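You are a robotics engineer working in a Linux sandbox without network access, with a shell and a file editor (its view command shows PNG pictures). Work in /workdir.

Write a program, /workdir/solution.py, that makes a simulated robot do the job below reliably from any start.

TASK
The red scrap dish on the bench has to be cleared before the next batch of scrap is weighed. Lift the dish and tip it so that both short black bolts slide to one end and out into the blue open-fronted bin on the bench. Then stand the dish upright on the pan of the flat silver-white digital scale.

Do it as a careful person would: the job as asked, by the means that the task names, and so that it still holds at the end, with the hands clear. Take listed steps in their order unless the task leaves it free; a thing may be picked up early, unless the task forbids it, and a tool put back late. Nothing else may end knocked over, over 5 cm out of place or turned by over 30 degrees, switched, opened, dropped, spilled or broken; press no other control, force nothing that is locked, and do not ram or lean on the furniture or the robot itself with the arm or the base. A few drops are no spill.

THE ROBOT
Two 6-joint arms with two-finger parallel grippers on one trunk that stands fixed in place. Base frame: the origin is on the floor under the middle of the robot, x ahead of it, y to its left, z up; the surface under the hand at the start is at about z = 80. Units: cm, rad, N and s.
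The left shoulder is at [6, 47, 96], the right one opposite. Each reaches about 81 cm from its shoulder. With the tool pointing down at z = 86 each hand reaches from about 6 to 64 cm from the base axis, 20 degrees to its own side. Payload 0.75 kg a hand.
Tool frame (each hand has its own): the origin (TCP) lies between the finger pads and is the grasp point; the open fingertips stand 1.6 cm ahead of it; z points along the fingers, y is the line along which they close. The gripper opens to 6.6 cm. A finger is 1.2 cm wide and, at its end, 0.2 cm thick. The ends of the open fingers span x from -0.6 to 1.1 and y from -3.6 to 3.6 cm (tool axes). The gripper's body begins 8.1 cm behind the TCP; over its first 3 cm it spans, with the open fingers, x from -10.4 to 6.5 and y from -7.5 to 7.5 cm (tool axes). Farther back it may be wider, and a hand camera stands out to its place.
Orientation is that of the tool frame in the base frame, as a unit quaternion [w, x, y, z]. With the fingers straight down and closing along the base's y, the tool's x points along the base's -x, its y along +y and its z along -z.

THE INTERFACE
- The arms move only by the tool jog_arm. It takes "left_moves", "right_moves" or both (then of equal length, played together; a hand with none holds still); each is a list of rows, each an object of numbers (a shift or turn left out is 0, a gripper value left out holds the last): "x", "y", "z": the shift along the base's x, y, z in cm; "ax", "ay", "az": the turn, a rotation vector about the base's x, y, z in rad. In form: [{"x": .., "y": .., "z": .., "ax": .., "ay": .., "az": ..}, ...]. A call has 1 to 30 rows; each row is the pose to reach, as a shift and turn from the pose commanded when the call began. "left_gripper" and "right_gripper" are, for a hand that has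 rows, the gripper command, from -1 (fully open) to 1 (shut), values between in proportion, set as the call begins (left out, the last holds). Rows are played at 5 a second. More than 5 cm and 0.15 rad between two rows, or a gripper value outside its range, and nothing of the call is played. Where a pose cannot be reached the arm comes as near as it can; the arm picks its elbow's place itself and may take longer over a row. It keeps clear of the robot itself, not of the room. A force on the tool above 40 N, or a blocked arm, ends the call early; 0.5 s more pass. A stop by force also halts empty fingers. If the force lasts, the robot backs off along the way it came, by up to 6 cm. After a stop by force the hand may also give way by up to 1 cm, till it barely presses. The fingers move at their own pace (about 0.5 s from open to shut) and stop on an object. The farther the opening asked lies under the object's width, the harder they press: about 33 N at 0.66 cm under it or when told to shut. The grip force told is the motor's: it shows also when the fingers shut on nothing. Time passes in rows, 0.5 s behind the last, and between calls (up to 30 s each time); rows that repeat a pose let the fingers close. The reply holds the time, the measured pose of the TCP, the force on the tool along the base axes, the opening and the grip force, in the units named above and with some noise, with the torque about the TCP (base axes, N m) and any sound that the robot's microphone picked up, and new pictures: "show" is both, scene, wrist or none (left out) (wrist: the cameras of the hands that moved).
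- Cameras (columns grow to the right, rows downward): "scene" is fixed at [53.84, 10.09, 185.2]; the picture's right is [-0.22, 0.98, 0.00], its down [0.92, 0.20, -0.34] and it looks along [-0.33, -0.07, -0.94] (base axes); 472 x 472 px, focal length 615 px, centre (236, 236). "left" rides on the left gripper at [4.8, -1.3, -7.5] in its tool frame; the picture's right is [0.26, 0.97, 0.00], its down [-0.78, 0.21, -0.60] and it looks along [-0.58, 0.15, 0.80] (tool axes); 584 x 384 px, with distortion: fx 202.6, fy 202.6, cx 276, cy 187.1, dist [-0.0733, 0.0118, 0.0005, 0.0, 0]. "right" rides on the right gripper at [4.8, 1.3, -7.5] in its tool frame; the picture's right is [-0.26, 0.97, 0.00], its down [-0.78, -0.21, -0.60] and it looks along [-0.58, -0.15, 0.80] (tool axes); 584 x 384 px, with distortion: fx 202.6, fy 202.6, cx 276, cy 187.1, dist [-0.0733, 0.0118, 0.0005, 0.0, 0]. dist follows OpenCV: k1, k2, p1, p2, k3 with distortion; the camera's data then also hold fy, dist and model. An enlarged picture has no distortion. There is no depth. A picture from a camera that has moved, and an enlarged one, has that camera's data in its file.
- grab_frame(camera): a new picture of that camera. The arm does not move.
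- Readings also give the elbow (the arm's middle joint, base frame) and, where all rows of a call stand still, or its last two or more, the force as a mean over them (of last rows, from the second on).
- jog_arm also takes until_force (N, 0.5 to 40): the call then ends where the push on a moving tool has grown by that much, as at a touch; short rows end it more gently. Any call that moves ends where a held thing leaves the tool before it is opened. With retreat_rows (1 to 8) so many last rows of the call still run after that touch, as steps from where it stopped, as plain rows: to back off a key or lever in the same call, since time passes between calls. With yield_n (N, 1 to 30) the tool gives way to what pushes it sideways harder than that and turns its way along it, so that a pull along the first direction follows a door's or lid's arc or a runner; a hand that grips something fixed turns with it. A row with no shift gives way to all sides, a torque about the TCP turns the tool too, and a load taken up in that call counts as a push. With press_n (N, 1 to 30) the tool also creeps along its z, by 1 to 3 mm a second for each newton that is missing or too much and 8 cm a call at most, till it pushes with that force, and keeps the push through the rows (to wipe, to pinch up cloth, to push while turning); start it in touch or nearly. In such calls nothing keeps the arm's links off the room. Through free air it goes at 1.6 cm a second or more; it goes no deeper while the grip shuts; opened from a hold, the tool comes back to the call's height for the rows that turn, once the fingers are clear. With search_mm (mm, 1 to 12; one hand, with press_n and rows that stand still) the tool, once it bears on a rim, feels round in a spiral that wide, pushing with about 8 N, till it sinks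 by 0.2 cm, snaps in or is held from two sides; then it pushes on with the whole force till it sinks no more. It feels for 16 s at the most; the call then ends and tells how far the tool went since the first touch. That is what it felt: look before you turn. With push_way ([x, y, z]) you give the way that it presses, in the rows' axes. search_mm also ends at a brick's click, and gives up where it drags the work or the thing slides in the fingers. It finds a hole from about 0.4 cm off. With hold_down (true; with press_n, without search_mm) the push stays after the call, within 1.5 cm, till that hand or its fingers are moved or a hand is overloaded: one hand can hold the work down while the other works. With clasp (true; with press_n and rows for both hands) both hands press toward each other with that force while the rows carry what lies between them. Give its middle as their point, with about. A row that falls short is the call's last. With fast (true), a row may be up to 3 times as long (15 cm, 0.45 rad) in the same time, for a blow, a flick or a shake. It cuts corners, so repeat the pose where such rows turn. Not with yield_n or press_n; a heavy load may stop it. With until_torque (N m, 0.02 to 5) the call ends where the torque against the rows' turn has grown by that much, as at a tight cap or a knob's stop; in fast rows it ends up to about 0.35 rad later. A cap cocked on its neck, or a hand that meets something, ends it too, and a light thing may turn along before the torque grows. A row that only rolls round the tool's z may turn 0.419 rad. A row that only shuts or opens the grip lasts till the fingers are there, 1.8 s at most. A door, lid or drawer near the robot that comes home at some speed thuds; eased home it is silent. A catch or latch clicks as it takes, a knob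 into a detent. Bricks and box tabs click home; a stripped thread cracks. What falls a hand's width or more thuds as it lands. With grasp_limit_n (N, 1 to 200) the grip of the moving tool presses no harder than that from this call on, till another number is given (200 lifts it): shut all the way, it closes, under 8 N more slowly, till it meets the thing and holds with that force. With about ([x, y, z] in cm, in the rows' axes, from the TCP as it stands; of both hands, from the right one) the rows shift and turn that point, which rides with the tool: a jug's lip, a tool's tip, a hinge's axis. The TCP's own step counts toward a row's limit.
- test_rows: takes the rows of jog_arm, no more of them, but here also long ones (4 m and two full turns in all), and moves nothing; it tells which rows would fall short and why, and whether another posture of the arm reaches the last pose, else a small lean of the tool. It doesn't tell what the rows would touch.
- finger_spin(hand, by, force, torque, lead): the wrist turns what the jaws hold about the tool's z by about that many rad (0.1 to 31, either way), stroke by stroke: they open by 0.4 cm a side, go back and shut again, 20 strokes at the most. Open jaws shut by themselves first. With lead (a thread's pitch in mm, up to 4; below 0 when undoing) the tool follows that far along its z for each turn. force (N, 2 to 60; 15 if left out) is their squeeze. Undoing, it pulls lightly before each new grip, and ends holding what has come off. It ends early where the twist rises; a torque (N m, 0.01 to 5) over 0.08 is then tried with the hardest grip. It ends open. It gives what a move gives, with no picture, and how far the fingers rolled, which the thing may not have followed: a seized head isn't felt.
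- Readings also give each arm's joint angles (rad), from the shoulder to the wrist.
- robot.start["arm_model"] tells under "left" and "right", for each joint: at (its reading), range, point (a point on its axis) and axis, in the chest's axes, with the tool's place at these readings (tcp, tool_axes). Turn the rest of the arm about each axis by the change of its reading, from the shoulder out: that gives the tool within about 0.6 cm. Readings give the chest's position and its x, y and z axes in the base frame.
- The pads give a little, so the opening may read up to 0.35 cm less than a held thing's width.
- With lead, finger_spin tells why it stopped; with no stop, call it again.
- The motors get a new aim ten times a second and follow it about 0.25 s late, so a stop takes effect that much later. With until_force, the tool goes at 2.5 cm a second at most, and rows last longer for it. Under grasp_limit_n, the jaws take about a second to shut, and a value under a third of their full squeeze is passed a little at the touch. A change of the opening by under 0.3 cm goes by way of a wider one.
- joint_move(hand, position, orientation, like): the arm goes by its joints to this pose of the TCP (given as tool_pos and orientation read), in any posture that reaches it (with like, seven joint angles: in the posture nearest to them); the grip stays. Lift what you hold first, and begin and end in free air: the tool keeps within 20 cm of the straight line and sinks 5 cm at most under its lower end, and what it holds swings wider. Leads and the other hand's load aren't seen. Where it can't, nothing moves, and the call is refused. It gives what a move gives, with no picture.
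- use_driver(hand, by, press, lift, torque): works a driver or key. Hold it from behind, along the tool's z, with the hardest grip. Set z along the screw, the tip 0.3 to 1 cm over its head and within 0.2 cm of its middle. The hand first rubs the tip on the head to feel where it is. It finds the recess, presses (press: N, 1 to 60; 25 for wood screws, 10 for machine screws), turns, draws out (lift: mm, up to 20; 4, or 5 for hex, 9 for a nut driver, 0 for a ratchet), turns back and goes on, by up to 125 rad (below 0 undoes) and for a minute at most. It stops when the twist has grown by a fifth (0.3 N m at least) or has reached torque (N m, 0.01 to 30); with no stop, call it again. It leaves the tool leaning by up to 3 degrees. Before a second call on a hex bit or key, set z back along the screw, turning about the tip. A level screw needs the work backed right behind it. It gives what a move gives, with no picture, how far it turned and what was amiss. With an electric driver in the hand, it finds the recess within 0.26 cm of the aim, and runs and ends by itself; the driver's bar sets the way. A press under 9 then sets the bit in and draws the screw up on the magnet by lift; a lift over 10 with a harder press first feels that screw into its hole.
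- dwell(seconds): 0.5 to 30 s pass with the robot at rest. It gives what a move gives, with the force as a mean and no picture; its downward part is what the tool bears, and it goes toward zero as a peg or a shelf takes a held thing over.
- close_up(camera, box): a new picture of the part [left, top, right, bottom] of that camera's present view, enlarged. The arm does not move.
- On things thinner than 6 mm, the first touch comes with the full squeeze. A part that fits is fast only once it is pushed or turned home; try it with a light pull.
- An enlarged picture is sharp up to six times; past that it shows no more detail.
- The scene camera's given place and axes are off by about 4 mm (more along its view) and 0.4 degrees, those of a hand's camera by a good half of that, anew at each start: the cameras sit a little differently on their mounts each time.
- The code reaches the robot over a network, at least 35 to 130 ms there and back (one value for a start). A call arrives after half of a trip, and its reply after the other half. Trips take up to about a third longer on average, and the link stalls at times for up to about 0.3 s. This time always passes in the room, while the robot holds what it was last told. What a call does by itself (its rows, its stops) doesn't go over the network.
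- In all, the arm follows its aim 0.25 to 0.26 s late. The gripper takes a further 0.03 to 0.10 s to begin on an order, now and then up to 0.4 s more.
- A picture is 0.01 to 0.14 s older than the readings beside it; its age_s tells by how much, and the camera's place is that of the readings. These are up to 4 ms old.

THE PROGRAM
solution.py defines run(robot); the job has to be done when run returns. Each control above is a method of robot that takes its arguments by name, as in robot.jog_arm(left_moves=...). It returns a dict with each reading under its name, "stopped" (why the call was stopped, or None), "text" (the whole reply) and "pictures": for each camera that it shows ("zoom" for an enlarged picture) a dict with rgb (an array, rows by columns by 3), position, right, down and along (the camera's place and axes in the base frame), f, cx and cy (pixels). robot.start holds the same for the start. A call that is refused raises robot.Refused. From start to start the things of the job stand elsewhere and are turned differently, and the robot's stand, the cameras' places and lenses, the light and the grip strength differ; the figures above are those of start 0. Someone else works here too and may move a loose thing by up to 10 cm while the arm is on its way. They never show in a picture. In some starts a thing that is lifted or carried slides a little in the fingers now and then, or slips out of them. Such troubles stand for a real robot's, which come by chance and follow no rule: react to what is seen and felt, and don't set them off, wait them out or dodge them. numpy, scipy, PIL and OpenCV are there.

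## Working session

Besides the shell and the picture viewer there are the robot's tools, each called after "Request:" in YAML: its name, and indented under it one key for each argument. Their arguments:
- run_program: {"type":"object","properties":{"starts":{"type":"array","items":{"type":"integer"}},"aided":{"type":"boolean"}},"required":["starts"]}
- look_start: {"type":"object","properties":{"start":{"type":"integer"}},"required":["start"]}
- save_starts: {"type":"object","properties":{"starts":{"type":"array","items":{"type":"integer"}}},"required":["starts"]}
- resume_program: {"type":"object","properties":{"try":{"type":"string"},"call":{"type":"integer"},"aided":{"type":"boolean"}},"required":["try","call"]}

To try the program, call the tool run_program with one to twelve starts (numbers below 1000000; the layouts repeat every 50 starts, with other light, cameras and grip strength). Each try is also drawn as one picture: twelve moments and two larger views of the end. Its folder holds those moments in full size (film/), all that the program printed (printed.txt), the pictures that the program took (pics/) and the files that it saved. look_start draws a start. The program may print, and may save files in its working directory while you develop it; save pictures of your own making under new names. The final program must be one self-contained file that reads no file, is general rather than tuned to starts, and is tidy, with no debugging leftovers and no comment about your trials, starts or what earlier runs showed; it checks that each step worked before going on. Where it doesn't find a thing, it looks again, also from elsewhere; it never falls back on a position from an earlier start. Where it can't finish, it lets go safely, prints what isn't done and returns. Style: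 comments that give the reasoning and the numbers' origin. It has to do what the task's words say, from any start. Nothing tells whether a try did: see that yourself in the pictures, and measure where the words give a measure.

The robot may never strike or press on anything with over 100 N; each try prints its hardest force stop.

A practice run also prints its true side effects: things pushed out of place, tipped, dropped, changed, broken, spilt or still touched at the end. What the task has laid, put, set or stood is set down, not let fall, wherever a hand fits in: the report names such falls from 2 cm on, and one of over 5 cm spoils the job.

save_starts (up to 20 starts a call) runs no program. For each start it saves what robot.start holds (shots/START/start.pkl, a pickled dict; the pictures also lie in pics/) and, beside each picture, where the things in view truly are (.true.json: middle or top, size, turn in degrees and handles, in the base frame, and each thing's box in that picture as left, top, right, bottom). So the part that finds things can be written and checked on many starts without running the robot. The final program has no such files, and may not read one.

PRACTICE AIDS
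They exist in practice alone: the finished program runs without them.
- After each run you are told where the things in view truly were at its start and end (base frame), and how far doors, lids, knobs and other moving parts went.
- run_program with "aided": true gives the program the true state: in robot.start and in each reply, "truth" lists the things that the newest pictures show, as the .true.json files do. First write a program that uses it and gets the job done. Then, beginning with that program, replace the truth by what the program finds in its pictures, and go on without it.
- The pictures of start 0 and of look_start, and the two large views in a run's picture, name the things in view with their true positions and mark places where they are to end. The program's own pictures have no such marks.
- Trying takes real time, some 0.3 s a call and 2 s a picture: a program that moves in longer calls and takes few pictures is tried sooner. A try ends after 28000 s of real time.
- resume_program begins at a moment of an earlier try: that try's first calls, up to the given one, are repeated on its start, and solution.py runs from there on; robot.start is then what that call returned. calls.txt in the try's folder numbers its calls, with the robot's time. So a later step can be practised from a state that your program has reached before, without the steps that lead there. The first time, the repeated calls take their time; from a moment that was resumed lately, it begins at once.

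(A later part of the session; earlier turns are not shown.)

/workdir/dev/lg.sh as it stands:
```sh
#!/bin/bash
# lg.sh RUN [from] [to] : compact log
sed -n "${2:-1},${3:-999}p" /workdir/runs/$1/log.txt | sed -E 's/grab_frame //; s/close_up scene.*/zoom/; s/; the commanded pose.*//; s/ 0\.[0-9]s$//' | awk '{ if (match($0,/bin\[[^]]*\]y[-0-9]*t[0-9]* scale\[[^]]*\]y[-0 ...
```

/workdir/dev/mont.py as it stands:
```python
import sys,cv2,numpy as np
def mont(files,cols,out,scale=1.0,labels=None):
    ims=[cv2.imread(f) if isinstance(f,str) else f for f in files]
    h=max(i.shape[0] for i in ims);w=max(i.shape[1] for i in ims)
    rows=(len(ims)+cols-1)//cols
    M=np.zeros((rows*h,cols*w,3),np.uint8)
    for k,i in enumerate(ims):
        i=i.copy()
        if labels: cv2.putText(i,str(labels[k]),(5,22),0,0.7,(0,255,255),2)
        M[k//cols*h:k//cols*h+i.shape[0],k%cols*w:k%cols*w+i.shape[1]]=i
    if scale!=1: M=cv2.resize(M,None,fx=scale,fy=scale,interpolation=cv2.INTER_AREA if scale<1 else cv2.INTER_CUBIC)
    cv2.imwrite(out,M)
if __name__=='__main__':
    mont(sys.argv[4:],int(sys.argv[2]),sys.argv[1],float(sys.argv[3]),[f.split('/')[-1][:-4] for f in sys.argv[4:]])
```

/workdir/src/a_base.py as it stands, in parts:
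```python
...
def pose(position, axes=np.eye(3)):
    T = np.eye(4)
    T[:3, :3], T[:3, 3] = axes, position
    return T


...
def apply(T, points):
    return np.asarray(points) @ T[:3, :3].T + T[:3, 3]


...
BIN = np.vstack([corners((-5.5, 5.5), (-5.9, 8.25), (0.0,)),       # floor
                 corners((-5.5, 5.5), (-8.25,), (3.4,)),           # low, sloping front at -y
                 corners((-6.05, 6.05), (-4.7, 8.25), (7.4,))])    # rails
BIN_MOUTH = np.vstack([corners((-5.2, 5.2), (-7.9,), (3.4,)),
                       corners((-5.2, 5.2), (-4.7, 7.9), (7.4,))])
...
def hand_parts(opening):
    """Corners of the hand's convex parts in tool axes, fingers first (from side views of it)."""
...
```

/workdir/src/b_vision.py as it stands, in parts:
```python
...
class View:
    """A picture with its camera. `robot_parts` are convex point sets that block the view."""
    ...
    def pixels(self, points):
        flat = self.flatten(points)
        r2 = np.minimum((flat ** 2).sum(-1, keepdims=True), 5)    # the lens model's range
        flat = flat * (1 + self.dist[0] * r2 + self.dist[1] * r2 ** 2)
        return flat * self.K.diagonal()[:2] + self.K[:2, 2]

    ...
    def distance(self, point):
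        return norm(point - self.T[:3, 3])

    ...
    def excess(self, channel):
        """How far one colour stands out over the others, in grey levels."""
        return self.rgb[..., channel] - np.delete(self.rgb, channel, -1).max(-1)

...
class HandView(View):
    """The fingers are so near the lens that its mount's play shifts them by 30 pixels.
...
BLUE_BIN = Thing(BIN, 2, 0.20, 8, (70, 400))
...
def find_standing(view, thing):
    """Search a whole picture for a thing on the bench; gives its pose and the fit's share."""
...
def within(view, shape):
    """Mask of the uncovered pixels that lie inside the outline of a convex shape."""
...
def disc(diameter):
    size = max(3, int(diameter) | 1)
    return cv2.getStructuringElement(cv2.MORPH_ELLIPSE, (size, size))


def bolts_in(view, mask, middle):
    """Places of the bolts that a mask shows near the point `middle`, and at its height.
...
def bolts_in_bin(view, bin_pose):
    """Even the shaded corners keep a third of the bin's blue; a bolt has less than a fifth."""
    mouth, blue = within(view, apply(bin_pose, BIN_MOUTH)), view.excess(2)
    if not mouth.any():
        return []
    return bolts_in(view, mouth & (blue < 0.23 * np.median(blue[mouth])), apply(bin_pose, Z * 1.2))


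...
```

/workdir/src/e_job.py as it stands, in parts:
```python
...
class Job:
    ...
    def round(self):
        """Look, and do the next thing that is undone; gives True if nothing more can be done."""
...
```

```bash
cd /workdir; for r in 0 1 2 3; do echo == $r; grep -n -E "SPILL|bolts_in|note_strays|plan_fetch|^> |!!!|bolts_on_bench \[" runs/048_start$r/log.txt | sed -E 's/, /,/g; s/ [0-9.]+s$//' | awk -F: '{k=$2; if (k!=last) print; last=k}' | cut -c1-150 | tr '\n' '|' | sed 's/  = //g'; echo; done
```

```text
== 0
1:> round|7:bolts_in_dish [[34.3,3.9,81.6],[34.3,6.9,81.6]]|11:> take left|27:note_strays []|38:SPILL at [34.1,2.5] True|52:> tip left|87:bolts_in_dish []|88:> stand left|95:note_strays [[32.8,-6.0,80.9],[45.2,15.4,80.9]]|106:note_strays [[45.2,15.4,80.9],[32.8,-6.0,80.9]]|118:> lower left|134:> round|140:bolts_in_dish []|143:> count_binned|147:bolts_in_bin []|152:bolts_in_bin [[37.6,17.2,80.8]]|154:> fetch_stray|161:note_strays [[32.8,-6.0,80.9],[45.2,15.4,80.9]]|162:plan_fetch ([32.8,-6.2,81.8],[0.0,0.26,-0.97],[34.1,5.7,82.1])|163:> pick_bolt right|166:bolts_on_bench [[47.7,-12.8,80.9],[48.5,-8.4,80.9],[33.0,-6.1,80.9],[52.2,-11.3,80.9],[51.9,-3.9,80.9],[52.3,-0.9,80.9],[1127.9,22554.5,2728.2|169:bolts_on_bench [[20.2,-7.8,80.9],[31.7,-7.9,80.9],[48.4,-7.6,80.9],[47.8,-10.8,80.9],[33.2,-6.0,80.9],[56.2,-7.1,80.9],[51.6,-4.0,80.9]]|181:> lay_bolt right|203:> round|209:bolts_in_dish [[33.5,6.2,81.6]]|212:> take left|228:note_strays [[45.2,15.4,80.9],[32.8,-6.0,80.9]]|242:> tip left|277:bolts_in_dish []|278:> stand left|285:note_strays [[45.2,15.4,80.9]]|308:> lower left|323:> round|329:bolts_in_dish []|332:> count_binned|336:bolts_in_bin [[32.8,29.2,81.2]]|341:bolts_in_bin [[34.2,27.7,80.8],[37.4,17.3,80.8]]|343:> take right|362:note_strays [[45.2,15.4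,80.9]]|373:> stand right|380:note_strays [[45.2,15.4,80.9]]|403:> lower right|419:> round|425:bolts_in_dish []|
== 1
1:> round|7:bolts_in_dish [[35.4,-1.7,81.6],[35.4,1.3,81.6]]|11:> take left|27:note_strays []|37:SPILL at [35.3,-1.5] True|51:> tip left|88:bolts_in_dish []|89:> stand left|96:note_strays [[29.8,-6.9,80.9]]|119:> lower left|133:> round|139:bolts_in_dish []|142:> count_binned|146:bolts_in_bin []|153:> fetch_stray|160:note_strays [[29.8,-6.9,80.9]]|161:plan_fetch ([29.5,-6.9,81.8],[0.26,0.0,-0.97],[35.1,5.4,82.1])|162:> pick_bolt right|165:bolts_on_bench [[23.0,-11.2,80.9],[22.0,-20.8,80.9],[22.3,-22.3,80.9],[30.2,-6.8,80.9],[27.0,-28.2,80.9],[67.0,-16.6,80.9],[98.0,-35.2,80.9],[|168:bolts_on_bench [[23.0,-13.0,80.9],[30.2,-6.8,80.9],[257.0,-82.0,80.9],[319.3,-130.6,80.9],[15207.2,-4752.7,1022.0]]|182:> lay_bolt right|205:> round|211:bolts_in_dish [[35.0,4.4,81.6]]|214:> fetch_stray|221:note_strays []|222:> take left|238:note_strays []|252:> tip left|289:bolts_in_dish []|290:> stand left|297:note_strays []|320:> lower left|333:> round|339:bolts_in_dish []|342:> count_binned|346:bolts_in_bin [[31.6,35.9,81.2]]|351:bolts_in_bin [[31.3,34.9,80.3],[37.0,25.5,80.3]]|353:> take right|369:note_strays []|379:> stand right|386:note_strays []|397:note_strays [[40.0,-1.0,80.9]]|409:> lower right|425:> round|431:bolts_in_dish []|
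== 2
1:> round|7:bolts_in_dish [[39.8,-1.6,81.6],[39.8,1.4,81.6]]|11:> take left|30:note_strays []|41:SPILL at [35.7,-1.5] True|57:> tip left|92:bolts_in_dish []|93:> stand left|100:note_strays [[35.3,-5.4,80.9],[38.7,-3.3,80.9]]|123:> lower left|139:> round|145:bolts_in_dish []|148:> count_binned|152:bolts_in_bin []|159:> fetch_stray|166:note_strays [[35.3,-5.3,80.9],[38.7,-3.3,80.9]]|167:plan_fetch ([35.1,-5.3,81.8],[0.26,0.0,-0.97],[35.6,4.7,82.1])|168:> pick_bolt right|171:bolts_on_bench [[26.8,-15.3,80.9],[30.2,-13.9,80.9],[33.3,-13.7,80.9],[34.3,-5.7,80.9],[37.6,-3.8,80.9],[31.3,-27.5,80.9],[32.8,-28.8,80.9],[6|174:bolts_on_bench [[27.1,-12.7,80.9],[33.7,-13.8,80.9],[30.5,-14.1,80.9],[34.5,-5.8,80.9],[33.6,-28.4,80.9],[66.6,-14.2,80.9],[59.3,-15.6,80.9],[|188:!!! the fingers missed the spilled bolt|189:> round|196:bolts_in_dish []|199:> count_binned|203:bolts_in_bin []|210:> fetch_stray|217:note_strays [[35.8,-3.9,80.9],[38.7,-3.3,80.9]]|218:plan_fetch ([35.8,-4.2,81.8],[0.07,0.25,-0.97],[35.6,4.8,82.1])|219:> pick_bolt right|222:bolts_on_bench [[42.0,-13.8,80.9],[35.3,-4.2,80.9],[52.7,-12.1,80.9],[38.3,-3.5,80.9],[55.6,-6.4,80.9],[89.5,72.7,80.9],[69.3,61.8,80.9],[1187|225:bolts_on_bench [[35.5,-4.4,80.9],[38.5,-3.8,80.9],[52.5,-10.8,80.9],[60.6,-9.9,80.9],[55.3,-6.8,80.9],[70.0,61.3,80.9],[101.4,87.9,80.9],[9745|237:> lay_bolt right|259:> round|266:bolts_in_dish [[35.3,5.9,81.6]]|269:> fetch_stray|276:note_strays [[39.0,-3.7,80.9]]|277:plan_fetch ([38.8,-3.7,81.8],[0.26,0.0,-0.97],[34.9,4.5,82.1])|278:> pick_bolt right|281:bolts_on_bench [[35.5,5.9,80.9],[37.9,-4.0,80.9],[323.0,-93.7,80.9]]|284:bolts_on_bench [[35.6,5.7,80.9],[38.1,-4.1,80.9],[593.0,-180.7,80.9]]|298:> lay_bolt right|318:> round|325:bolts_in_dish [[35.3,6.8,81.6]]|328:> fetch_stray|335:note_strays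 []|336:> take left|352:note_strays []|366:> tip left|401:bolts_in_dish []|402:> stand left|409:note_strays []|432:> lower left|446:> round|452:bolts_in_dish []|455:> count_binned|459:bolts_in_bin [[35.0,21.0,81.2],[35.3,23.6,81.2]]|460:> take right|477:note_strays []|487:> stand right|495:note_strays []|518:> lower right|530:> round|536:bolts_in_dish []|
== 3
1:> round|7:bolts_in_dish [[35.3,0.8,81.6],[35.3,-2.3,81.6]]|11:> take right|27:note_strays []|37:> stand right|44:note_strays []|67:> lower right|83:> round|89:bolts_in_dish [[33.0,0.3,81.6],[33.1,-2.7,81.6]]|92:> take left|117:note_strays []|128:SPILL at [33.2,-1.5] True|143:> tip left|179:bolts_in_dish []|180:> stand left|188:note_strays [[31.4,1.9,80.9]]|211:> lower left|224:> round|230:bolts_in_dish []|233:> count_binned|237:bolts_in_bin []|244:> fetch_stray|251:note_strays [[31.4,1.9,80.9]]|252:plan_fetch ([31.1,1.9,81.8],[0.26,0.0,-0.97],[37.3,-6.0,82.1])|253:> pick_bolt left|256:bolts_on_bench [[30.2,2.7,80.9],[37.4,1.9,80.9]]|259:bolts_on_bench [[30.2,-13.6,80.9],[32.3,-13.3,80.9],[30.3,2.8,80.9],[37.5,2.1,80.9],[50.5,10.7,80.9],[51.5,7.1,80.9],[67.7,16.2,80.9]]|269:!!! the fingers missed the spilled bolt|270:> round|277:bolts_in_dish []|280:> count_binned|284:bolts_in_bin []|291:> fetch_stray|298:note_strays [[31.4,1.9,80.9],[38.9,0.4,80.9]]|299:plan_fetch ([31.3,1.7,81.8],[0.13,0.22,-0.97],[30.2,-6.5,82.1])|300:> pick_bolt left|303:bolts_on_bench [[49.5,-5.9,80.9],[30.6,2.6,80.9],[38.0,1.7,80.9],[16.5,16.6,80.9],[68.6,58.8,80.9],[55.4,55.0,80.9],[10341.8,16152.2,136.1],[1|306:bolts_on_bench [[30.6,2.7,80.9],[73.0,66.3,80.9],[104.1,203.9,80.9],[8965.8,14127.1,680.5]]|320:> lay_bolt left|346:> round|353:bolts_in_dish [[29.0,-7.4,81.6]]|356:> fetch_stray|363:note_strays [[38.8,0.3,80.9]]|364:plan_fetch ([38.6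,0.3,81.8],[0.26,0.0,-0.97],[29.6,-6.3,82.1])|365:> pick_bolt left|368:bolts_on_bench [[37.8,1.1,80.9],[53.0,5.0,80.9],[71.2,12.5,80.9]]|371:bolts_on_bench [[37.9,1.3,80.9],[52.2,6.1,80.9],[72.9,-2.8,80.9]]|385:> lay_bolt left|405:> round|412:bolts_in_dish [[29.1,-6.9,81.6],[30.9,-9.2,81.6]]|415:> take left|434:note_strays [[38.8,0.3,80.9]]|450:> tip left|485:bolts_in_dish []|486:> stand left|493:note_strays []|516:> lower left|530:> round|536:bolts_in_dish []|539:> count_binned|543:bolts_in_bin [[37.9,18.1,81.2],[43.4,21.1,81.2]]|544:> take right|560:note_strays []|570:> stand right|577:note_strays []|600:> lower right|613:> round|619:bolts_in_dish []|
```

```bash
cd /workdir; W=220 dev/lg.sh 048_start0 143 153;  W=220 dev/lg.sh 048_start1 342 352; W=200 dev/lg.sh 048_start2 168 188;  W=200 dev/lg.sh 048_start3 253 269; ls runs/048_start0/pics | grep zoom.png | tr '\n' ' '; ls runs/048_start1/pics | grep zoom.png | tr '\n' ' '
```

```text
> count_binned
 65 scene dish[34.7,5.4,81.5]y-85t0 bin[33.1,24.4,83.7]y-103t0 scale[36.0,-17.0,80.9]y-90t0 b[[33.6,-6.5,80.7],[45.9,15.0,80.7]]
 = track bin [32.5,24.9,80.0]y-104t0 1.00
 66 zoom
 = bolts_in_bin []
 67 l 10 t 96.3 [31.51,21.87,101.41] F [-10.5,10.0,-4.7] q [-0.12,1.56,-0.9] w 6.57 0.0  
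 68 left dish[34.7,5.4,81.5]y-85t0 
 = track bin [33.6,23.5,79.6]y-106t3 0.98
 69 close_up left dish[34.7,5.4,81.5]y-85t0 
 = bolts_in_bin [[37.6,17.2,80.8]]
 70 l 10 t 99.5 [6.21,23.81,106.29] F [1.7,-11.1,5.9] q [0.01,1.59,-0.02] w 6.57 0.0  
> count_binned
 163 scene dish[35.0,-1.5,81.9]y-88t7 bin[31.8,31.8,83.7]y87t0 scale[36.0,-22.0,80.9]y-90t0 b[[31.1,35.9,81.4],[39.5,-0.9,81.2]]
 = track bin [32.1,32.2,80.0]y87t0 1.00
 164 zoom
 = bolts_in_bin [[31.6,35.9,81.2]]
 165 l 10 t 223.6 [31.11,28.93,101.18] F [-9.9,8.4,-2.6] q [-0.13,1.5,-1.02] w 6.54 0.1  
 166 left dish[35.0,-1.5,81.9]y-88t7 
 = track bin [32.1,30.9,79.1]y83t3 0.95
 167 close_up left dish[35.0,-1.5,81.9]y-88t7 
 = bolts_in_bin [[31.3,34.9,80.3],[37.0,25.5,80.3]]
 168 l 10 t 226.6 [6.07,23.92,106.17] F [1.0,-11.1,3.8] q [0.01,1.59,-0.02] w 6.54 0.0  
> pick_bolt right
 76 r 14 t 116.9 [34.5,-5.72,89.77] F [-9.2,-16.6,-0.5] q [-0.25,1.1,1.15] w 4.4 0.0  
 77 right dish[36.0,4.7,81.5]y-150t0 bin[37.4,22.4,83.7]y133t0 scale[41.0,-22.0,80.9]y-90t0 b[[38.6,-3.3,80.9],[35.3,-5.5,80.9]]
 = bolts_on_bench [[26.8,-15.3,80.9],[30.2,-13.9,80.9],[33.3,-13.7,80.9],[34.3,-5.7,80.9],[37.6,-3.8,80.9],[31.3,-27.5,80.9],[32.8,-28.8,80.9],[65.1,-13.7,80.9],[58.9,-15.3,80.9],[79.9,-24.6,80.9],[32
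 78 r 3 t 119.2 [34.64,-5.55,87.06] F [2.7,4.4,6.2] q [-0.26,1.0,1.18] w 4.4 0.0  
 79 right dish[36.0,4.7,81.5]y-150t0 
 = bolts_on_bench [[27.1,-12.7,80.9],[33.7,-13.8,80.9],[30.5,-14.1,80.9],[34.5,-5.8,80.9],[33.6,-28.4,80.9],[66.6,-14.2,80.9],[59.3,-15.6,80.9],[593.1,-178.4,80.9]] 1.0s
 80 r 2 t 121.3 [34.15,-5.76,85.05] F [2.3,4.0,5.5] q [-0.28,0.97,1.22] w 4.4 0.0  
 81 r 1 t 122.1 [34.07,-5.67,84.51] F [3.2,4.5,5.2] q [-0.28,0.95,1.22] w 4.4 0.1  
 82 r 1 t 122.8 [34.07,-5.66,84.17] F [2.8,5.0,6.4] q [-0.29,0.94,1.22] w 4.4 0.1  
 83 r 1 t 123.6 [34.11,-5.65,83.86] F [3.3,5.0,5.0] q [-0.29,0.94,1.23] w 4.4 0.0  
 84 r 1 t 124.4 [34.05,-5.73,83.45] F [2.6,4.1,4.2] q [-0.29,0.92,1.23] w 4.4 0.1  
 85 r 1 t 125.2 [34.07,-5.69,83.03] F [1.7,4.9,5.6] q [-0.29,0.92,1.23] w 4.4 0.1  
 86 r 1 t 125.9 [34.07,-5.69,82.63] F [1.8,3.7,4.7] q [-0.3,0.91,1.24] w 4.4 0.0  
 87 r 1 t 126.7 [34.07,-5.68,82.27] F [1.6,5.2,5.6] q [-0.3,0.9,1.24] w 4.4 0.1  
 88 r 1 t 127.4 [34.05,-5.7,81.82] F [2.2,5.0,5.7] q [-0.3,0.89,1.24] w 4.4 0.0  
 89 r 1 t 128.2 [34.11,-5.67,81.58] F [1.6,3.6,9.7] q [-0.3,0.88,1.25] w 4.37 0.1  
 90 r 1 t 129.0 [34.12,-5.63,81.57] F [1.7,4.3,16.0] q [-0.3,0.88,1.25] w 4.31 0.0  
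 91 r 1 t 129.8 [34.11,-5.66,81.58] F [0.4,1.0,8.6] q [-0.3,0.88,1.25] w 4.33 0.0  
 92 r 5 t 131.5 [34.01,-5.54,81.58] F [-2.2,-2.5,5.7] q [-0.3,0.88,1.25] w 0.02 25.5  
!!! the fingers missed the spilled bolt
> pick_bolt left
 113 l 14 t 160.1 [30.58,2.49,89.86] F [-7.3,17.4,-0.1] q [-0.26,1.15,1.24] w 4.38 0.0  
 114 left dish[36.8,-5.6,81.5]y-94t0 bin[38.8,20.0,83.7]y61t0 scale[36.0,-22.0,80.9]y-90t0 b[[30.9,2.4,80.9],[38.2,1.1,80.9]]
 = bolts_on_bench [[30.2,2.7,80.9],[37.4,1.9,80.9]] 1.1s
 115 l 3 t 162.5 [30.46,2.34,87.06] F [1.9,-2.9,5.6] q [-0.28,1.05,1.3] w 4.38 0.0  
 116 left dish[33.2,-5.7,81.5]y-94t0 
 = bolts_on_bench [[30.2,-13.6,80.9],[32.3,-13.3,80.9],[30.3,2.8,80.9],[37.5,2.1,80.9],[50.5,10.7,80.9],[51.5,7.1,80.9],[67.7,16.2,80.9]] 1.2s
 117 l 2 t 164.8 [30.04,2.82,85.05] F [0.6,1.8,3.7] q [-0.28,1.01,1.31] w 4.38 0.1  
 118 l 1 t 165.7 [30.03,2.87,84.55] F [1.3,-0.1,5.4] q [-0.29,1.01,1.31] w 4.38 0.1  
 119 l 1 t 166.5 [30.02,2.81,84.18] F [0.6,-0.4,5.8] q [-0.29,1.0,1.31] w 4.38 0.0  
 120 l 1 t 167.3 [30.03,2.74,83.88] F [2.4,-3.9,5.9] q [-0.29,0.99,1.32] w 4.38 0.2  
 121 l 1 t 168.1 [29.99,2.8,83.5] F [2.6,-4.2,5.6] q [-0.29,0.98,1.32] w 4.38 0.0  
 122 l 1 t 168.9 [29.99,2.78,83.38] F [2.6,-4.1,9.0] q [-0.3,0.97,1.33] w 4.34 0.1  
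 123 l 1 t 169.7 [30.08,2.67,83.32] F [0.3,-0.2,11.9] q [-0.3,0.97,1.33] w 4.33 0.0  
 124 l 1 t 170.5 [30.05,2.74,83.26] F [2.1,-1.5,4.1] q [-0.3,0.97,1.33] w 4.36 0.2  
 125 l 5 t 172.3 [30.01,2.81,83.2] F [0.5,-1.3,3.3] q [-0.3,0.97,1.33] w 0.0 23.5  
!!! the fingers missed the spilled bolt
005_zoom.png 034_zoom.png 039_zoom.png 043_zoom.png 054_zoom.png 078_zoom.png 080_zoom.png 083_zoom.png 131_zoom.png 149_zoom.png 154_zoom.png 158_zoom.png 168_zoom.png 189_zoom.png 191_zoom.png 194_zoom.png 216_zoom.png 238_zoom.png 005_zoom.png 033_zoom.png 038_zoom.png 042_zoom.png 054_zoom.png 076_zoom.png 078_zoom.png 081_zoom.png 132_zoom.png 151_zoom.png 156_zoom.png 160_zoom.png 170_zoom.png 189_zoom.png 191_zoom.png 194_zoom.png 213_zoom.png 235_zoom.png 
```

```bash
cd /workdir; ls runs/048_start2/pics | grep right.png | tr '\n' ' '; echo; ls runs/048_start3/pics | grep left.png | tr '\n' ' '; python3 dev/mont.py dev/m.png 2 0.8 runs/048_start0/pics/083_zoom.png runs/048_start1/pics/194_zoom.png
```

```text
000_right.png 095_right.png 098_right.png 127_right.png 129_right.png 145_right.png 172_right.png 174_right.png 192_right.png 275_right.png 277_right.png 279_right.png 282_right.png 285_right.png 288_right.png 
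000_left.png 051_left.png 053_left.png 055_left.png 057_left.png 059_left.png 062_left.png 066_left.png 070_left.png 079_left.png 083_left.png 088_left.png 100_left.png 104_left.png 130_left.png 135_left.png 137_left.png 157_left.png 162_left.png 164_left.png 182_left.png 213_left.png 215_left.png 232_left.png 256_left.png 258_left.png 260_left.png 262_left.png 266_left.png 269_left.png 273_left.png 278_left.png 289_left.png 292_left.png 
```

View /workdir/dev/m.png

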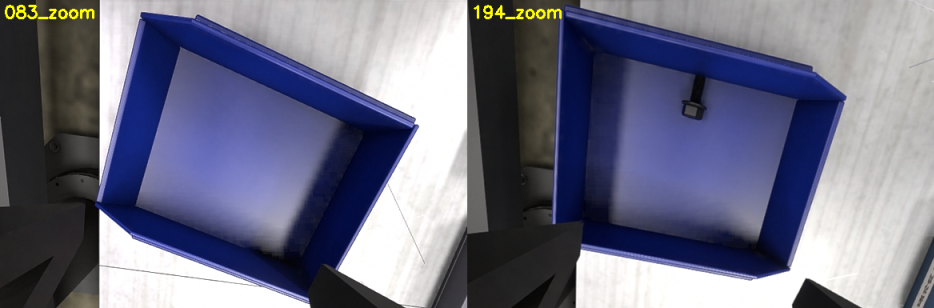

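```bash
cd /workdir; grep -l bolts_in_bin dev/*.py; cat dev/$(grep -l bolts_in_bin dev/t*.py | sed 's#dev/##' | sort -V | tail -1) | head -70; cat runs/048_start0/pics/083_zoom.json | head -c 900; sed -n 60,72p runs/048_start0/calls.txt | cut -c1-200
```

```text
dev/hook.py
dev/solution_037.py
dev/t10.py
dev/t6.py
import sys,time;sys.path.insert(0,'dev')
from util import *
from mont import mont
exec(''.join(open(f'src/{n}.py').read() for n in ('a_base','b_vision','c_arm','d_plan')))
ims=[];lab=[]
for f in sorted(glob.glob('runs/007_*/data.pkl')):
    d=pickle.load(open(f,'rb'));t=d['truth'];v=View(d['scene'])
    B,sh2=find_standing(v,BLUE_BIN)
    z=View(d['reject bin']);im=d['reject bin']['rgb'][...,::-1].copy()
    for b in bolts_in_bin(z,B): cv2.circle(im,tuple(z.pixels(b).astype(int)),20,(0,255,255),1)
    ims.append(im);lab.append(f[9:16])
d=pickle.load(open('runs/007_start7/data.pkl','rb'));v=View(d['scene']);im=d['scene']['rgb'][...,::-1].copy()
sf=ScaleFinder(v);S,sc=sf.search()
for p in v.pixels(apply(S,sf.points)): cv2.circle(im,tuple(p.astype(int)),1,(0,255,255),1)
t=d['truth']['digital scale'];print(sf.refine(level(*t['centre'][:2],80,t['yaw']*DEG)))
ims.append(im);lab.append('7')
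mont(ims,3,'dev/m.png',1.0,lab)
{"position": [31.18, 25.37, 109.71], "right": [0.9965, 0.0821, 0.0166], "down": [0.0659, -0.8909, 0.4495], "along": [0.0518, -0.4469, -0.8931], "f": 453.4, "cx": 261.5, "cy": 394.2, "age_s": 0.038}60 81.6 s jog_arm
61 82.4 s jog_arm
62 83.3 s jog_arm
63 84.1 s jog_arm
64 84.9 s jog_arm
65 86.8 s jog_arm
66 88.6 s jog_arm
67 92.0 s jog_arm
68 92.1 s grab_frame
69 92.4 s close_up
70 93.1 s grab_frame
71 93.3 s close_up
72 96.3 s jog_arm
```

```bash
cd /workdir; nproc; cat > dev/t50.py <<'E'
import sys,glob,json,pickle,os
from PIL import Image
from multiprocessing import Pool
exec(''.join(open(f'src/{n}.py').read() for n in ('a_base','b_vision','c_arm','d_plan')))
def load(f):
    d=json.load(open(f[:-4]+'.json')); d['rgb']=np.array(Image.open(f).convert('RGB')); return d
def mount(side):
    s=1 if side=='left' else -1
    A=np.c_[[0.26*s,0.97,0],[-0.78,0.21*s,-0.6],[-0.58,0.15*s,0.8]]
    return pose((4.8,-1.3*s,-7.5),Rotation.from_matrix(A).as_matrix())
def one(f):
    z=load(f); a=z['rgb'].astype(int)
    blue=(a[...,2]-a[...,:2].max(-1)>20); h,w=blue.shape
    red=(a[...,0]-a[...,1:].max(-1)>50)
    if blue[h//4:3*h//4,w//4:3*w//4].mean()<0.6 or red[h//4:3*h//4,w//4:3*w//4].mean()>0.03: return None
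    n=int(os.path.basename(f)[:3]); prev=[p for k in (1,2) for p in glob.glob(os.path.dirname(f)+'/%03d_*.png'%(n-k)) if 'zoom' not in p]
    if not prev: return None
    p=load(prev[0]); cam=prev[0][:-4].split('_')[-1]
    if cam=='scene': v=View(cam,p,[]); parts=[]
    else:
        v=HandView(cam,p,[]); tool=v.T@inv(mount(cam)); parts=[apply(tool,q) for q in hand_parts(6.6)[:4]]; v=HandView(cam,p,parts)
    T,share=find_standing(v,BLUE_BIN)
    if share<0.6: return None
    return dict(f=f,cam=cam,T=T,parts=parts)
if __name__=='__main__':
    fs=sorted(glob.glob('runs/0[1-9]*/pics/*_zoom.png'))
    with Pool(4) as P: r=[x for x in P.map(one,fs,8) if x]
    pickle.dump(r,open('dev/bins.pkl','wb'))
    print(len(fs),len(r),sum(x['cam']!='scene' for x in r))
E
time python3 dev/t50.py
```

```text
2
1554 255 39
real	1m28.943s
user	2m45.422s
sys	0m3.691s
```

```bash
cd /workdir; cat > dev/t51.py <<'E'
import sys;sys.path.insert(0,'dev')
from t50 import *
from mont import mont
D=pickle.load(open('dev/bins.pkl','rb'))
def view(d): return (View if d['cam']=='scene' else HandView)(d['cam'],load(d['f']),d['parts'])
def old(view,bin_pose):
    mouth, blue = within(view, apply(bin_pose, BIN_MOUTH)), view.excess(2)
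    return bolts_in(view, mouth & (blue < 0.23 * np.median(blue[mouth])), apply(bin_pose, Z * 1.2))
if __name__=='__main__':
    ims=[];lab=[]
    for d in D:
        if d['cam']=='scene': continue
        v=view(d); im=load(d['f'])['rgb'][...,::-1].copy()
        bs=bolts_in_bin(v,d['T'])
        for b in bs: cv2.circle(im,tuple(v.pixels(b).astype(int)),26,(0,255,255),2)
        p=v.pixels(apply(d['T'],BIN)); lo=np.maximum(p.min(0).astype(int),0); hi=p.max(0).astype(int)
        ims.append(cv2.resize(im[lo[1]:hi[1],lo[0]:hi[0]],(230,200),interpolation=cv2.INTER_AREA)); lab.append(d['f'][5:16].replace('start',''))
    mont(ims,7,'dev/m.png',1.0,lab)
E
python3 dev/t51.py
```

```text
(no output)
```

View /workdir/dev/m.png

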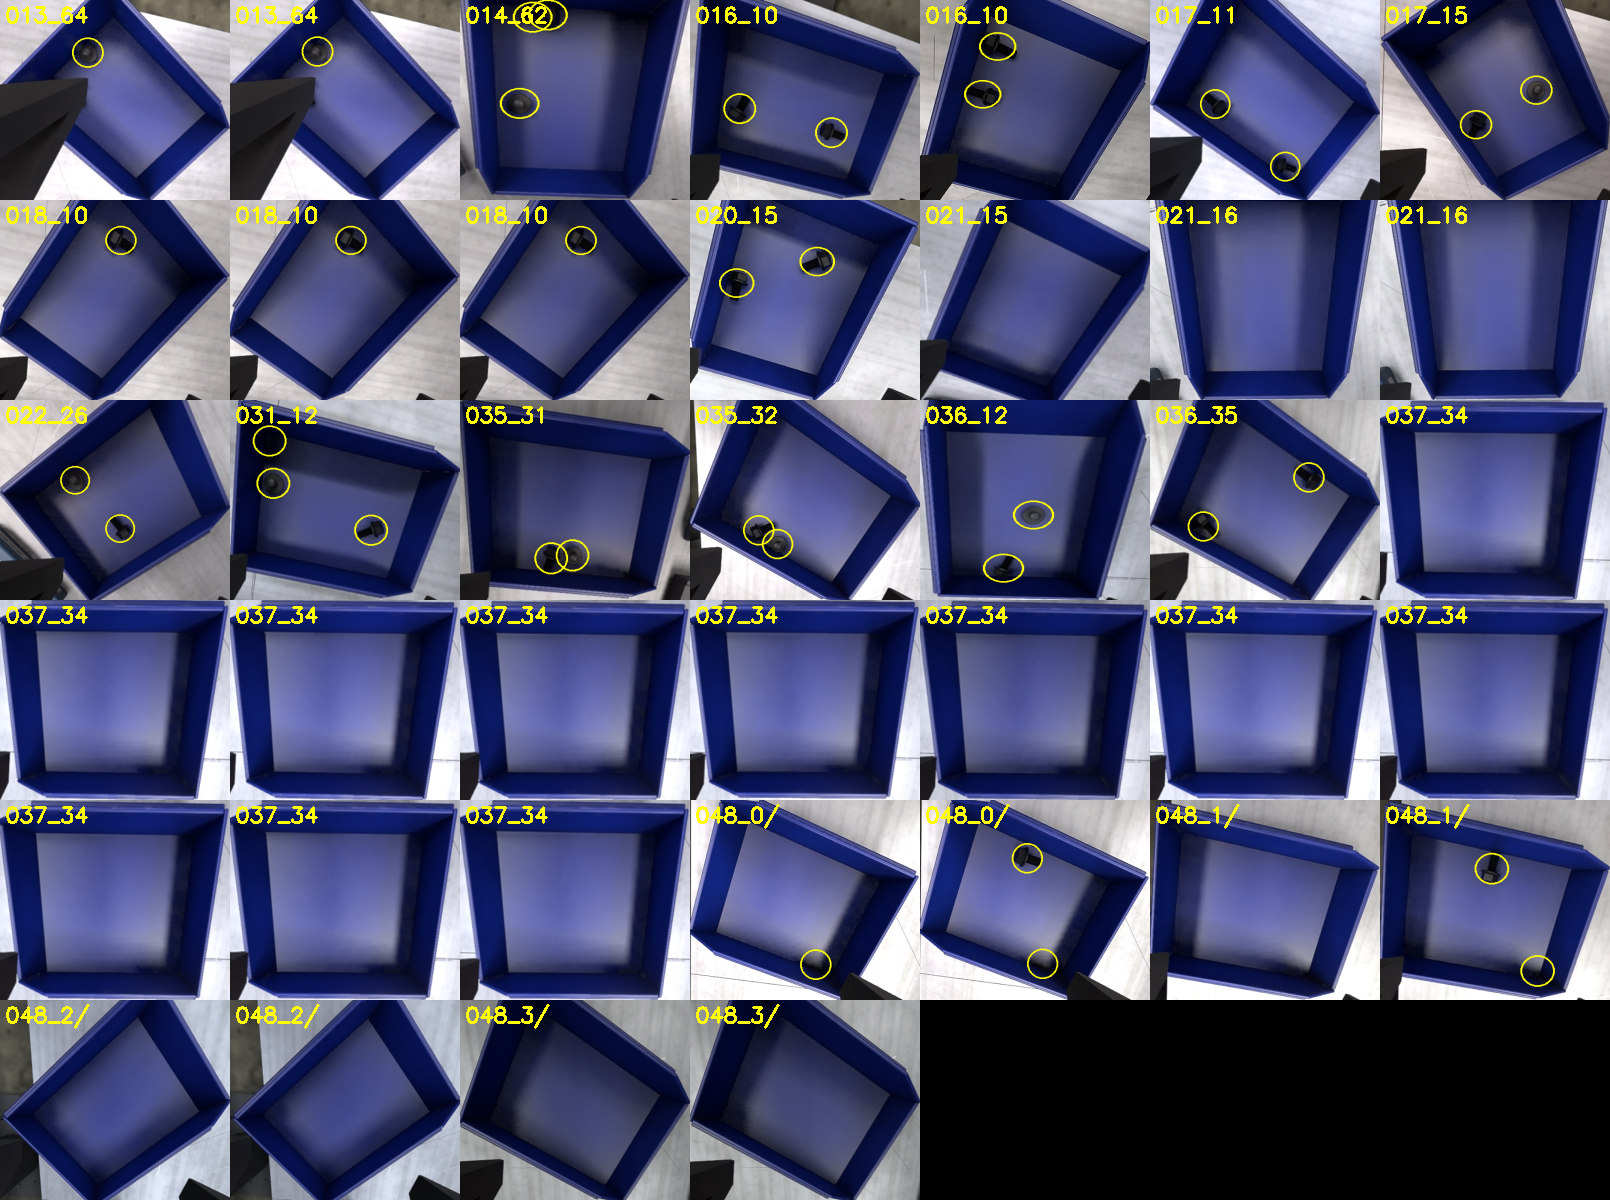

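```bash
cd /workdir; cat > dev/t52.py <<'E'
import sys;sys.path.insert(0,'dev')
from t51 import *
rows=[]
for d in D:
    v=view(d); T=d['T']
    mouth, blue = within(v, apply(T, BIN_MOUTH)), v.excess(2)
    med=np.median(blue[mouth]); per=v.K[0,0]/v.distance(T[:3,3])
    mask=mouth&(blue<0.23*med)
    g=cv2.GaussianBlur(blue,(0,0),0.06*per); slope=np.hypot(*np.gradient(g))*per/med
    for b in old(v,T):
        p=v.pixels(b); yy,xx=np.indices(blue.shape); r=np.hypot(xx-p[0],yy-p[1])/per
        m=(mask&(r<1.5)).astype(np.uint8); m=cv2.morphologyEx(m,cv2.MORPH_OPEN,disc(0.45*per))
        if not m.any(): continue
        rim=(cv2.dilate(m,disc(0.6*per))>0)&~(cv2.dilate(m,disc(0.3*per))>0)&mouth
        rows.append((np.median(blue[rim])/med, np.median(blue[m>0])/med, np.percentile(blue[rim],25)/med, m.sum()/per**2, med, d['cam'], d['f'][5:], np.round(apply(inv(T),b)[:2],1).tolist()))
rows.sort()
for r in rows[:32]: print(*['%.2f'%x for x in r[:5]],*r[5:])
print(len(rows))
pickle.dump(rows,open('dev/rows.pkl','wb'))
E
python3 dev/t52.py
```

```text
-0.40 -0.48 -0.48 5.20 37.70 scene 034_start225/pics/068_zoom.png [1.9, -7.4]
-0.07 -0.48 -0.48 5.60 37.70 scene 034_start225/pics/068_zoom.png [3.2, -6.3]
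0.27 0.20 0.25 1.58 42.16 left 031_start124/pics/149_zoom.png [4.6, 7.7]
0.29 0.12 0.25 2.99 40.71 scene 010_start4/pics/057_zoom.png [4.1, 6.5]
0.29 0.12 0.25 3.04 40.74 scene 010_start4/pics/070_zoom.png [4.0, 6.5]
0.31 0.07 0.27 3.83 39.06 scene 026_start74/pics/115_zoom.png [4.6, 6.9]
0.32 0.18 0.27 0.94 49.19 left 048_start1/pics/194_zoom.png [-4.8, -5.5]
0.33 0.05 0.17 4.51 41.90 left 014_start62/pics/111_zoom.png [-2.7, 7.7]
0.33 0.11 0.26 2.91 40.72 scene 010_start4/pics/107_zoom.png [4.2, 6.3]
0.34 0.06 0.26 4.86 41.90 left 014_start62/pics/111_zoom.png [-1.7, 7.9]
0.34 0.08 0.30 2.52 47.61 scene 037_start37/pics/073_zoom.png [-0.0, 6.9]
0.34 0.04 0.26 4.38 39.60 left 016_start106/pics/069_zoom.png [4.6, -3.9]
0.34 0.14 0.26 2.58 53.44 left 048_start0/pics/083_zoom.png [5.0, 5.7]
0.34 0.05 0.29 3.50 39.04 left 035_start311/pics/075_zoom.png [-4.3, 2.3]
0.35 0.04 0.30 2.96 47.61 scene 037_start37/pics/073_zoom.png [2.3, 6.2]
0.36 0.07 0.33 1.97 54.88 scene 036_start207/pics/071_zoom.png [1.2, 6.1]
0.36 0.16 0.27 2.72 50.68 left 048_start0/pics/194_zoom.png [5.0, 5.5]
0.37 0.09 0.30 3.42 50.01 left 035_start320/pics/071_zoom.png [-4.6, 4.0]
0.37 0.07 0.27 2.34 39.04 scene 029_start74/pics/120_zoom.png [2.5, 5.7]
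0.37 0.10 0.34 2.21 60.50 scene 031_start172/pics/112_zoom.png [-3.4, -1.4]
0.38 0.09 0.31 2.54 44.46 scene 037_start32/pics/125_zoom.png [4.2, 2.2]
0.38 0.07 0.32 2.34 50.33 scene 022_start27/pics/070_zoom.png [-4.4, 1.8]
0.38 0.06 0.33 2.29 44.95 scene 018_start103/pics/231_zoom.png [-2.1, 5.5]
0.38 0.09 0.33 2.23 57.61 scene 015_start58/pics/083_zoom.png [-3.8, 6.1]
0.38 0.09 0.34 2.48 55.02 scene 033_start207/pics/069_zoom.png [1.3, 6.8]
0.39 0.02 0.36 2.99 59.29 left 013_start64/pics/067_zoom.png [0.8, 7.3]
0.39 0.05 0.33 2.72 44.57 scene 033_start155/pics/074_zoom.png [-3.0, 6.5]
0.39 -0.00 0.34 4.80 41.16 left 022_start26/pics/072_zoom.png [4.7, 3.4]
0.39 0.06 0.33 2.29 44.85 scene 018_start103/pics/184_zoom.png [-2.1, 5.5]
0.39 0.09 0.28 3.27 52.13 scene 020_start166/pics/065_zoom.png [-3.6, 4.5]
0.39 0.04 0.31 3.80 41.23 left 018_start103/pics/234_zoom.png [-2.1, 5.9]
0.39 0.02 0.33 3.70 39.60 left 016_start106/pics/069_zoom.png [4.4, 0.5]
354
```

```bash
cd /workdir; cat > dev/t53.py <<'E'
import sys;sys.path.insert(0,'dev')
from t51 import *
ims=[];lab=[]
for d in D:
    v=view(d); T=d['T']
    mouth, blue = within(v, apply(T, BIN_MOUTH)), v.excess(2)
    med=np.median(blue[mouth])
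    R=[bolts_in(v, mouth&(blue<k*med), apply(T,Z*1.2)) for k in (0.23,0.19,0.17,0.15,0.13)]
    c=[len(r) for r in R]
    if len(set(c))>1 or c[0]>2:
        print(d['f'][5:],d['cam'],c)
        im=load(d['f'])['rgb'][...,::-1].copy(); im=(255*(im/255.)**0.7).astype(np.uint8)
        for b in R[0]: cv2.circle(im,tuple(v.pixels(b).astype(int)),30,(0,255,255),2)
        for b in R[3]: cv2.circle(im,tuple(v.pixels(b).astype(int)),36,(0,255,0),2)
        p=v.pixels(apply(d['T'],BIN)); lo=np.maximum(p.min(0).astype(int),0); hi=p.max(0).astype(int)
        ims.append(cv2.resize(im[lo[1]:hi[1],lo[0]:hi[0]],(260,240),interpolation=cv2.INTER_AREA)); lab.append(d['f'][5:17].replace('start',''))
mont(ims,6,'dev/m.png',1.0,lab)
E
python3 dev/t53.py
```

```text
010_start2/pics/063_zoom.png scene [2, 2, 2, 2, 1]
010_start2/pics/100_zoom.png scene [2, 2, 2, 2, 1]
011_start15/pics/060_zoom.png scene [1, 1, 1, 1, 2]
011_start15/pics/099_zoom.png scene [1, 1, 1, 2, 2]
012_start12/pics/059_zoom.png scene [2, 1, 1, 1, 2]
014_start62/pics/111_zoom.png left [3, 3, 3, 2, 2]
014_start68/pics/066_zoom.png scene [4, 4, 4, 4, 3]
016_start102/pics/102_zoom.png scene [2, 2, 2, 2, 1]
016_start108/pics/065_zoom.png scene [2, 1, 1, 1, 2]
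017_start115/pics/119_zoom.png left [2, 2, 2, 2, 1]
017_start153/pics/066_zoom.png scene [2, 2, 2, 2, 1]
019_start115/pics/067_zoom.png scene [2, 2, 2, 2, 1]
031_start124/pics/149_zoom.png left [3, 2, 2, 2, 2]
034_start225/pics/068_zoom.png scene [4, 4, 4, 4, 4]
035_start316/pics/071_zoom.png scene [2, 2, 2, 1, 1]
037_start32/pics/125_zoom.png scene [2, 2, 2, 2, 1]
037_start41/pics/068_zoom.png scene [2, 1, 1, 1, 1]
048_start0/pics/083_zoom.png left [1, 1, 1, 1, 0]
048_start0/pics/194_zoom.png left [2, 2, 2, 1, 1]
048_start1/pics/194_zoom.png left [2, 1, 1, 1, 1]
048_start2/pics/272_zoom.png scene [2, 2, 2, 2, 0]
```

View /workdir/dev/m.png

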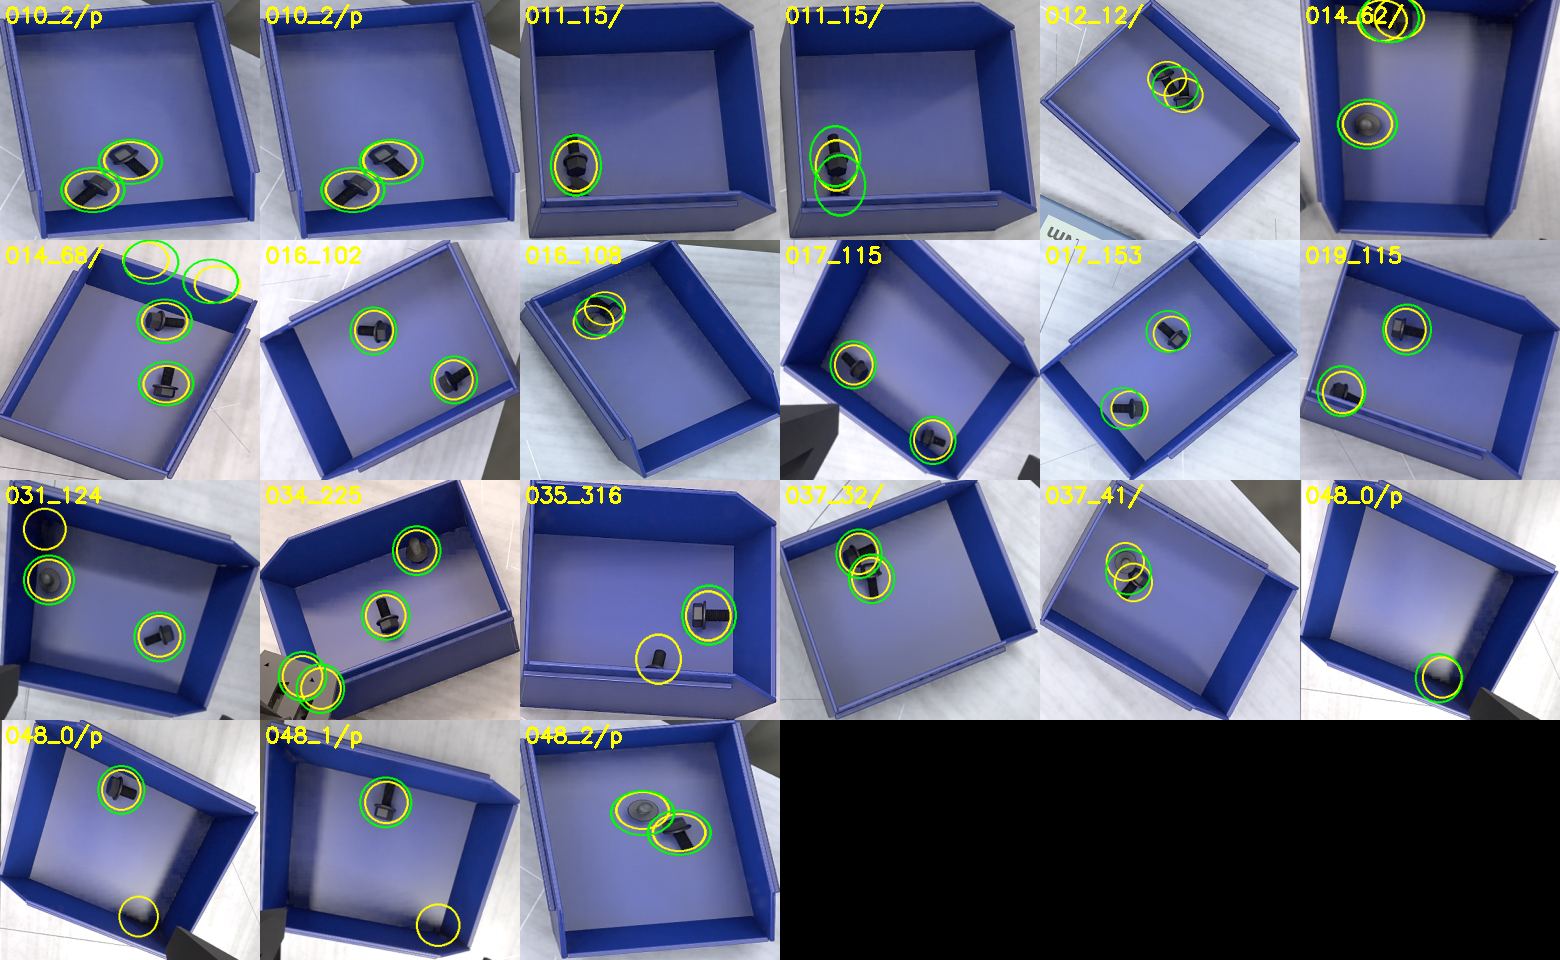

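```bash
cd /workdir; cat > dev/t52.py <<'E'
import sys;sys.path.insert(0,'dev')
from t51 import *
rows=[]
for d in D:
    v=view(d); T=d['T']
    mouth, blue = within(v, apply(T, BIN_MOUTH)), v.excess(2)
    med=np.median(blue[mouth]); per=v.K[0,0]/v.distance(T[:3,3])
    g=np.log(v.rgb.mean(-1)+10); g=cv2.GaussianBlur(g,(0,0),0.04*per)
    for b in old(v,T):
        p=v.pixels(b); yy,xx=np.indices(blue.shape); r=np.hypot(xx-p[0],yy-p[1])/per
        near=mouth&(r<0.7)
        if not near.any(): continue
        rows.append((np.median(blue[near])/med,np.percentile(blue[near],25)/med,np.median(blue[mouth&(r<0.5)])/med, med, d['cam'], d['f'][5:], np.round(apply(inv(T),b)[:2],1).tolist()))
for k in (0,1):
    rows.sort(key=lambda r:-r[k])
    for r in rows[:16]: print(*['%.2f'%x for x in r[:4]],*r[4:])
    print()
E
python3 dev/t52.py
```

```text
0.26 0.07 0.07 69.17 scene 035_start316/pics/071_zoom.png [-2.3, -0.7]
0.22 0.18 0.20 49.19 left 048_start1/pics/194_zoom.png [-4.8, -5.5]
0.20 0.18 0.18 42.16 left 031_start124/pics/149_zoom.png [4.6, 7.7]
0.18 0.12 0.17 67.79 scene 017_start153/pics/066_zoom.png [1.2, -4.3]
0.16 0.09 0.12 62.83 scene 017_start115/pics/116_zoom.png [-3.0, 5.7]
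0.16 0.11 0.14 63.15 scene 019_start115/pics/067_zoom.png [3.0, 2.6]
0.16 0.12 0.14 67.79 scene 017_start153/pics/066_zoom.png [-1.4, 2.5]
0.16 0.11 0.14 69.28 scene 018_start114/pics/067_zoom.png [2.0, 3.7]
0.16 0.12 0.14 57.23 scene 010_start2/pics/063_zoom.png [0.0, -2.7]
0.16 0.12 0.14 57.23 scene 010_start2/pics/100_zoom.png [0.0, -2.7]
0.16 0.11 0.14 65.86 scene 026_start202/pics/071_zoom.png [3.4, -2.4]
0.16 0.11 0.14 50.68 left 048_start0/pics/194_zoom.png [5.0, 5.5]
0.16 -0.01 0.01 62.85 scene 016_start106/pics/066_zoom.png [3.3, 0.4]
0.15 0.07 0.13 50.72 scene 047_start103/pics/086_zoom.png [-1.3, -3.1]
0.15 0.10 0.12 44.46 scene 037_start32/pics/125_zoom.png [2.3, 2.0]
0.15 0.12 0.14 53.44 left 048_start0/pics/083_zoom.png [5.0, 5.7]

0.22 0.18 0.20 49.19 left 048_start1/pics/194_zoom.png [-4.8, -5.5]
0.20 0.18 0.18 42.16 left 031_start124/pics/149_zoom.png [4.6, 7.7]
0.14 0.13 0.14 56.92 scene 048_start2/pics/272_zoom.png [0.4, 2.9]
0.18 0.12 0.17 67.79 scene 017_start153/pics/066_zoom.png [1.2, -4.3]
0.16 0.12 0.14 57.23 scene 010_start2/pics/063_zoom.png [0.0, -2.7]
0.16 0.12 0.14 67.79 scene 017_start153/pics/066_zoom.png [-1.4, 2.5]
0.16 0.12 0.14 57.23 scene 010_start2/pics/100_zoom.png [0.0, -2.7]
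0.15 0.12 0.14 53.44 left 048_start0/pics/083_zoom.png [5.0, 5.7]
0.14 0.12 0.13 69.99 scene 031_start153/pics/070_zoom.png [2.7, -3.5]
0.16 0.11 0.14 50.68 left 048_start0/pics/194_zoom.png [5.0, 5.5]
0.15 0.11 0.13 53.43 scene 035_start329/pics/072_zoom.png [0.6, -0.7]
0.15 0.11 0.13 55.83 left 017_start115/pics/119_zoom.png [-4.6, -4.1]
0.16 0.11 0.14 65.86 scene 026_start202/pics/071_zoom.png [3.4, -2.4]
0.16 0.11 0.14 63.15 scene 019_start115/pics/067_zoom.png [3.0, 2.6]
0.14 0.11 0.12 63.15 scene 019_start115/pics/067_zoom.png [-3.0, 5.8]
0.16 0.11 0.14 69.28 scene 018_start114/pics/067_zoom.png [2.0, 3.7]
```

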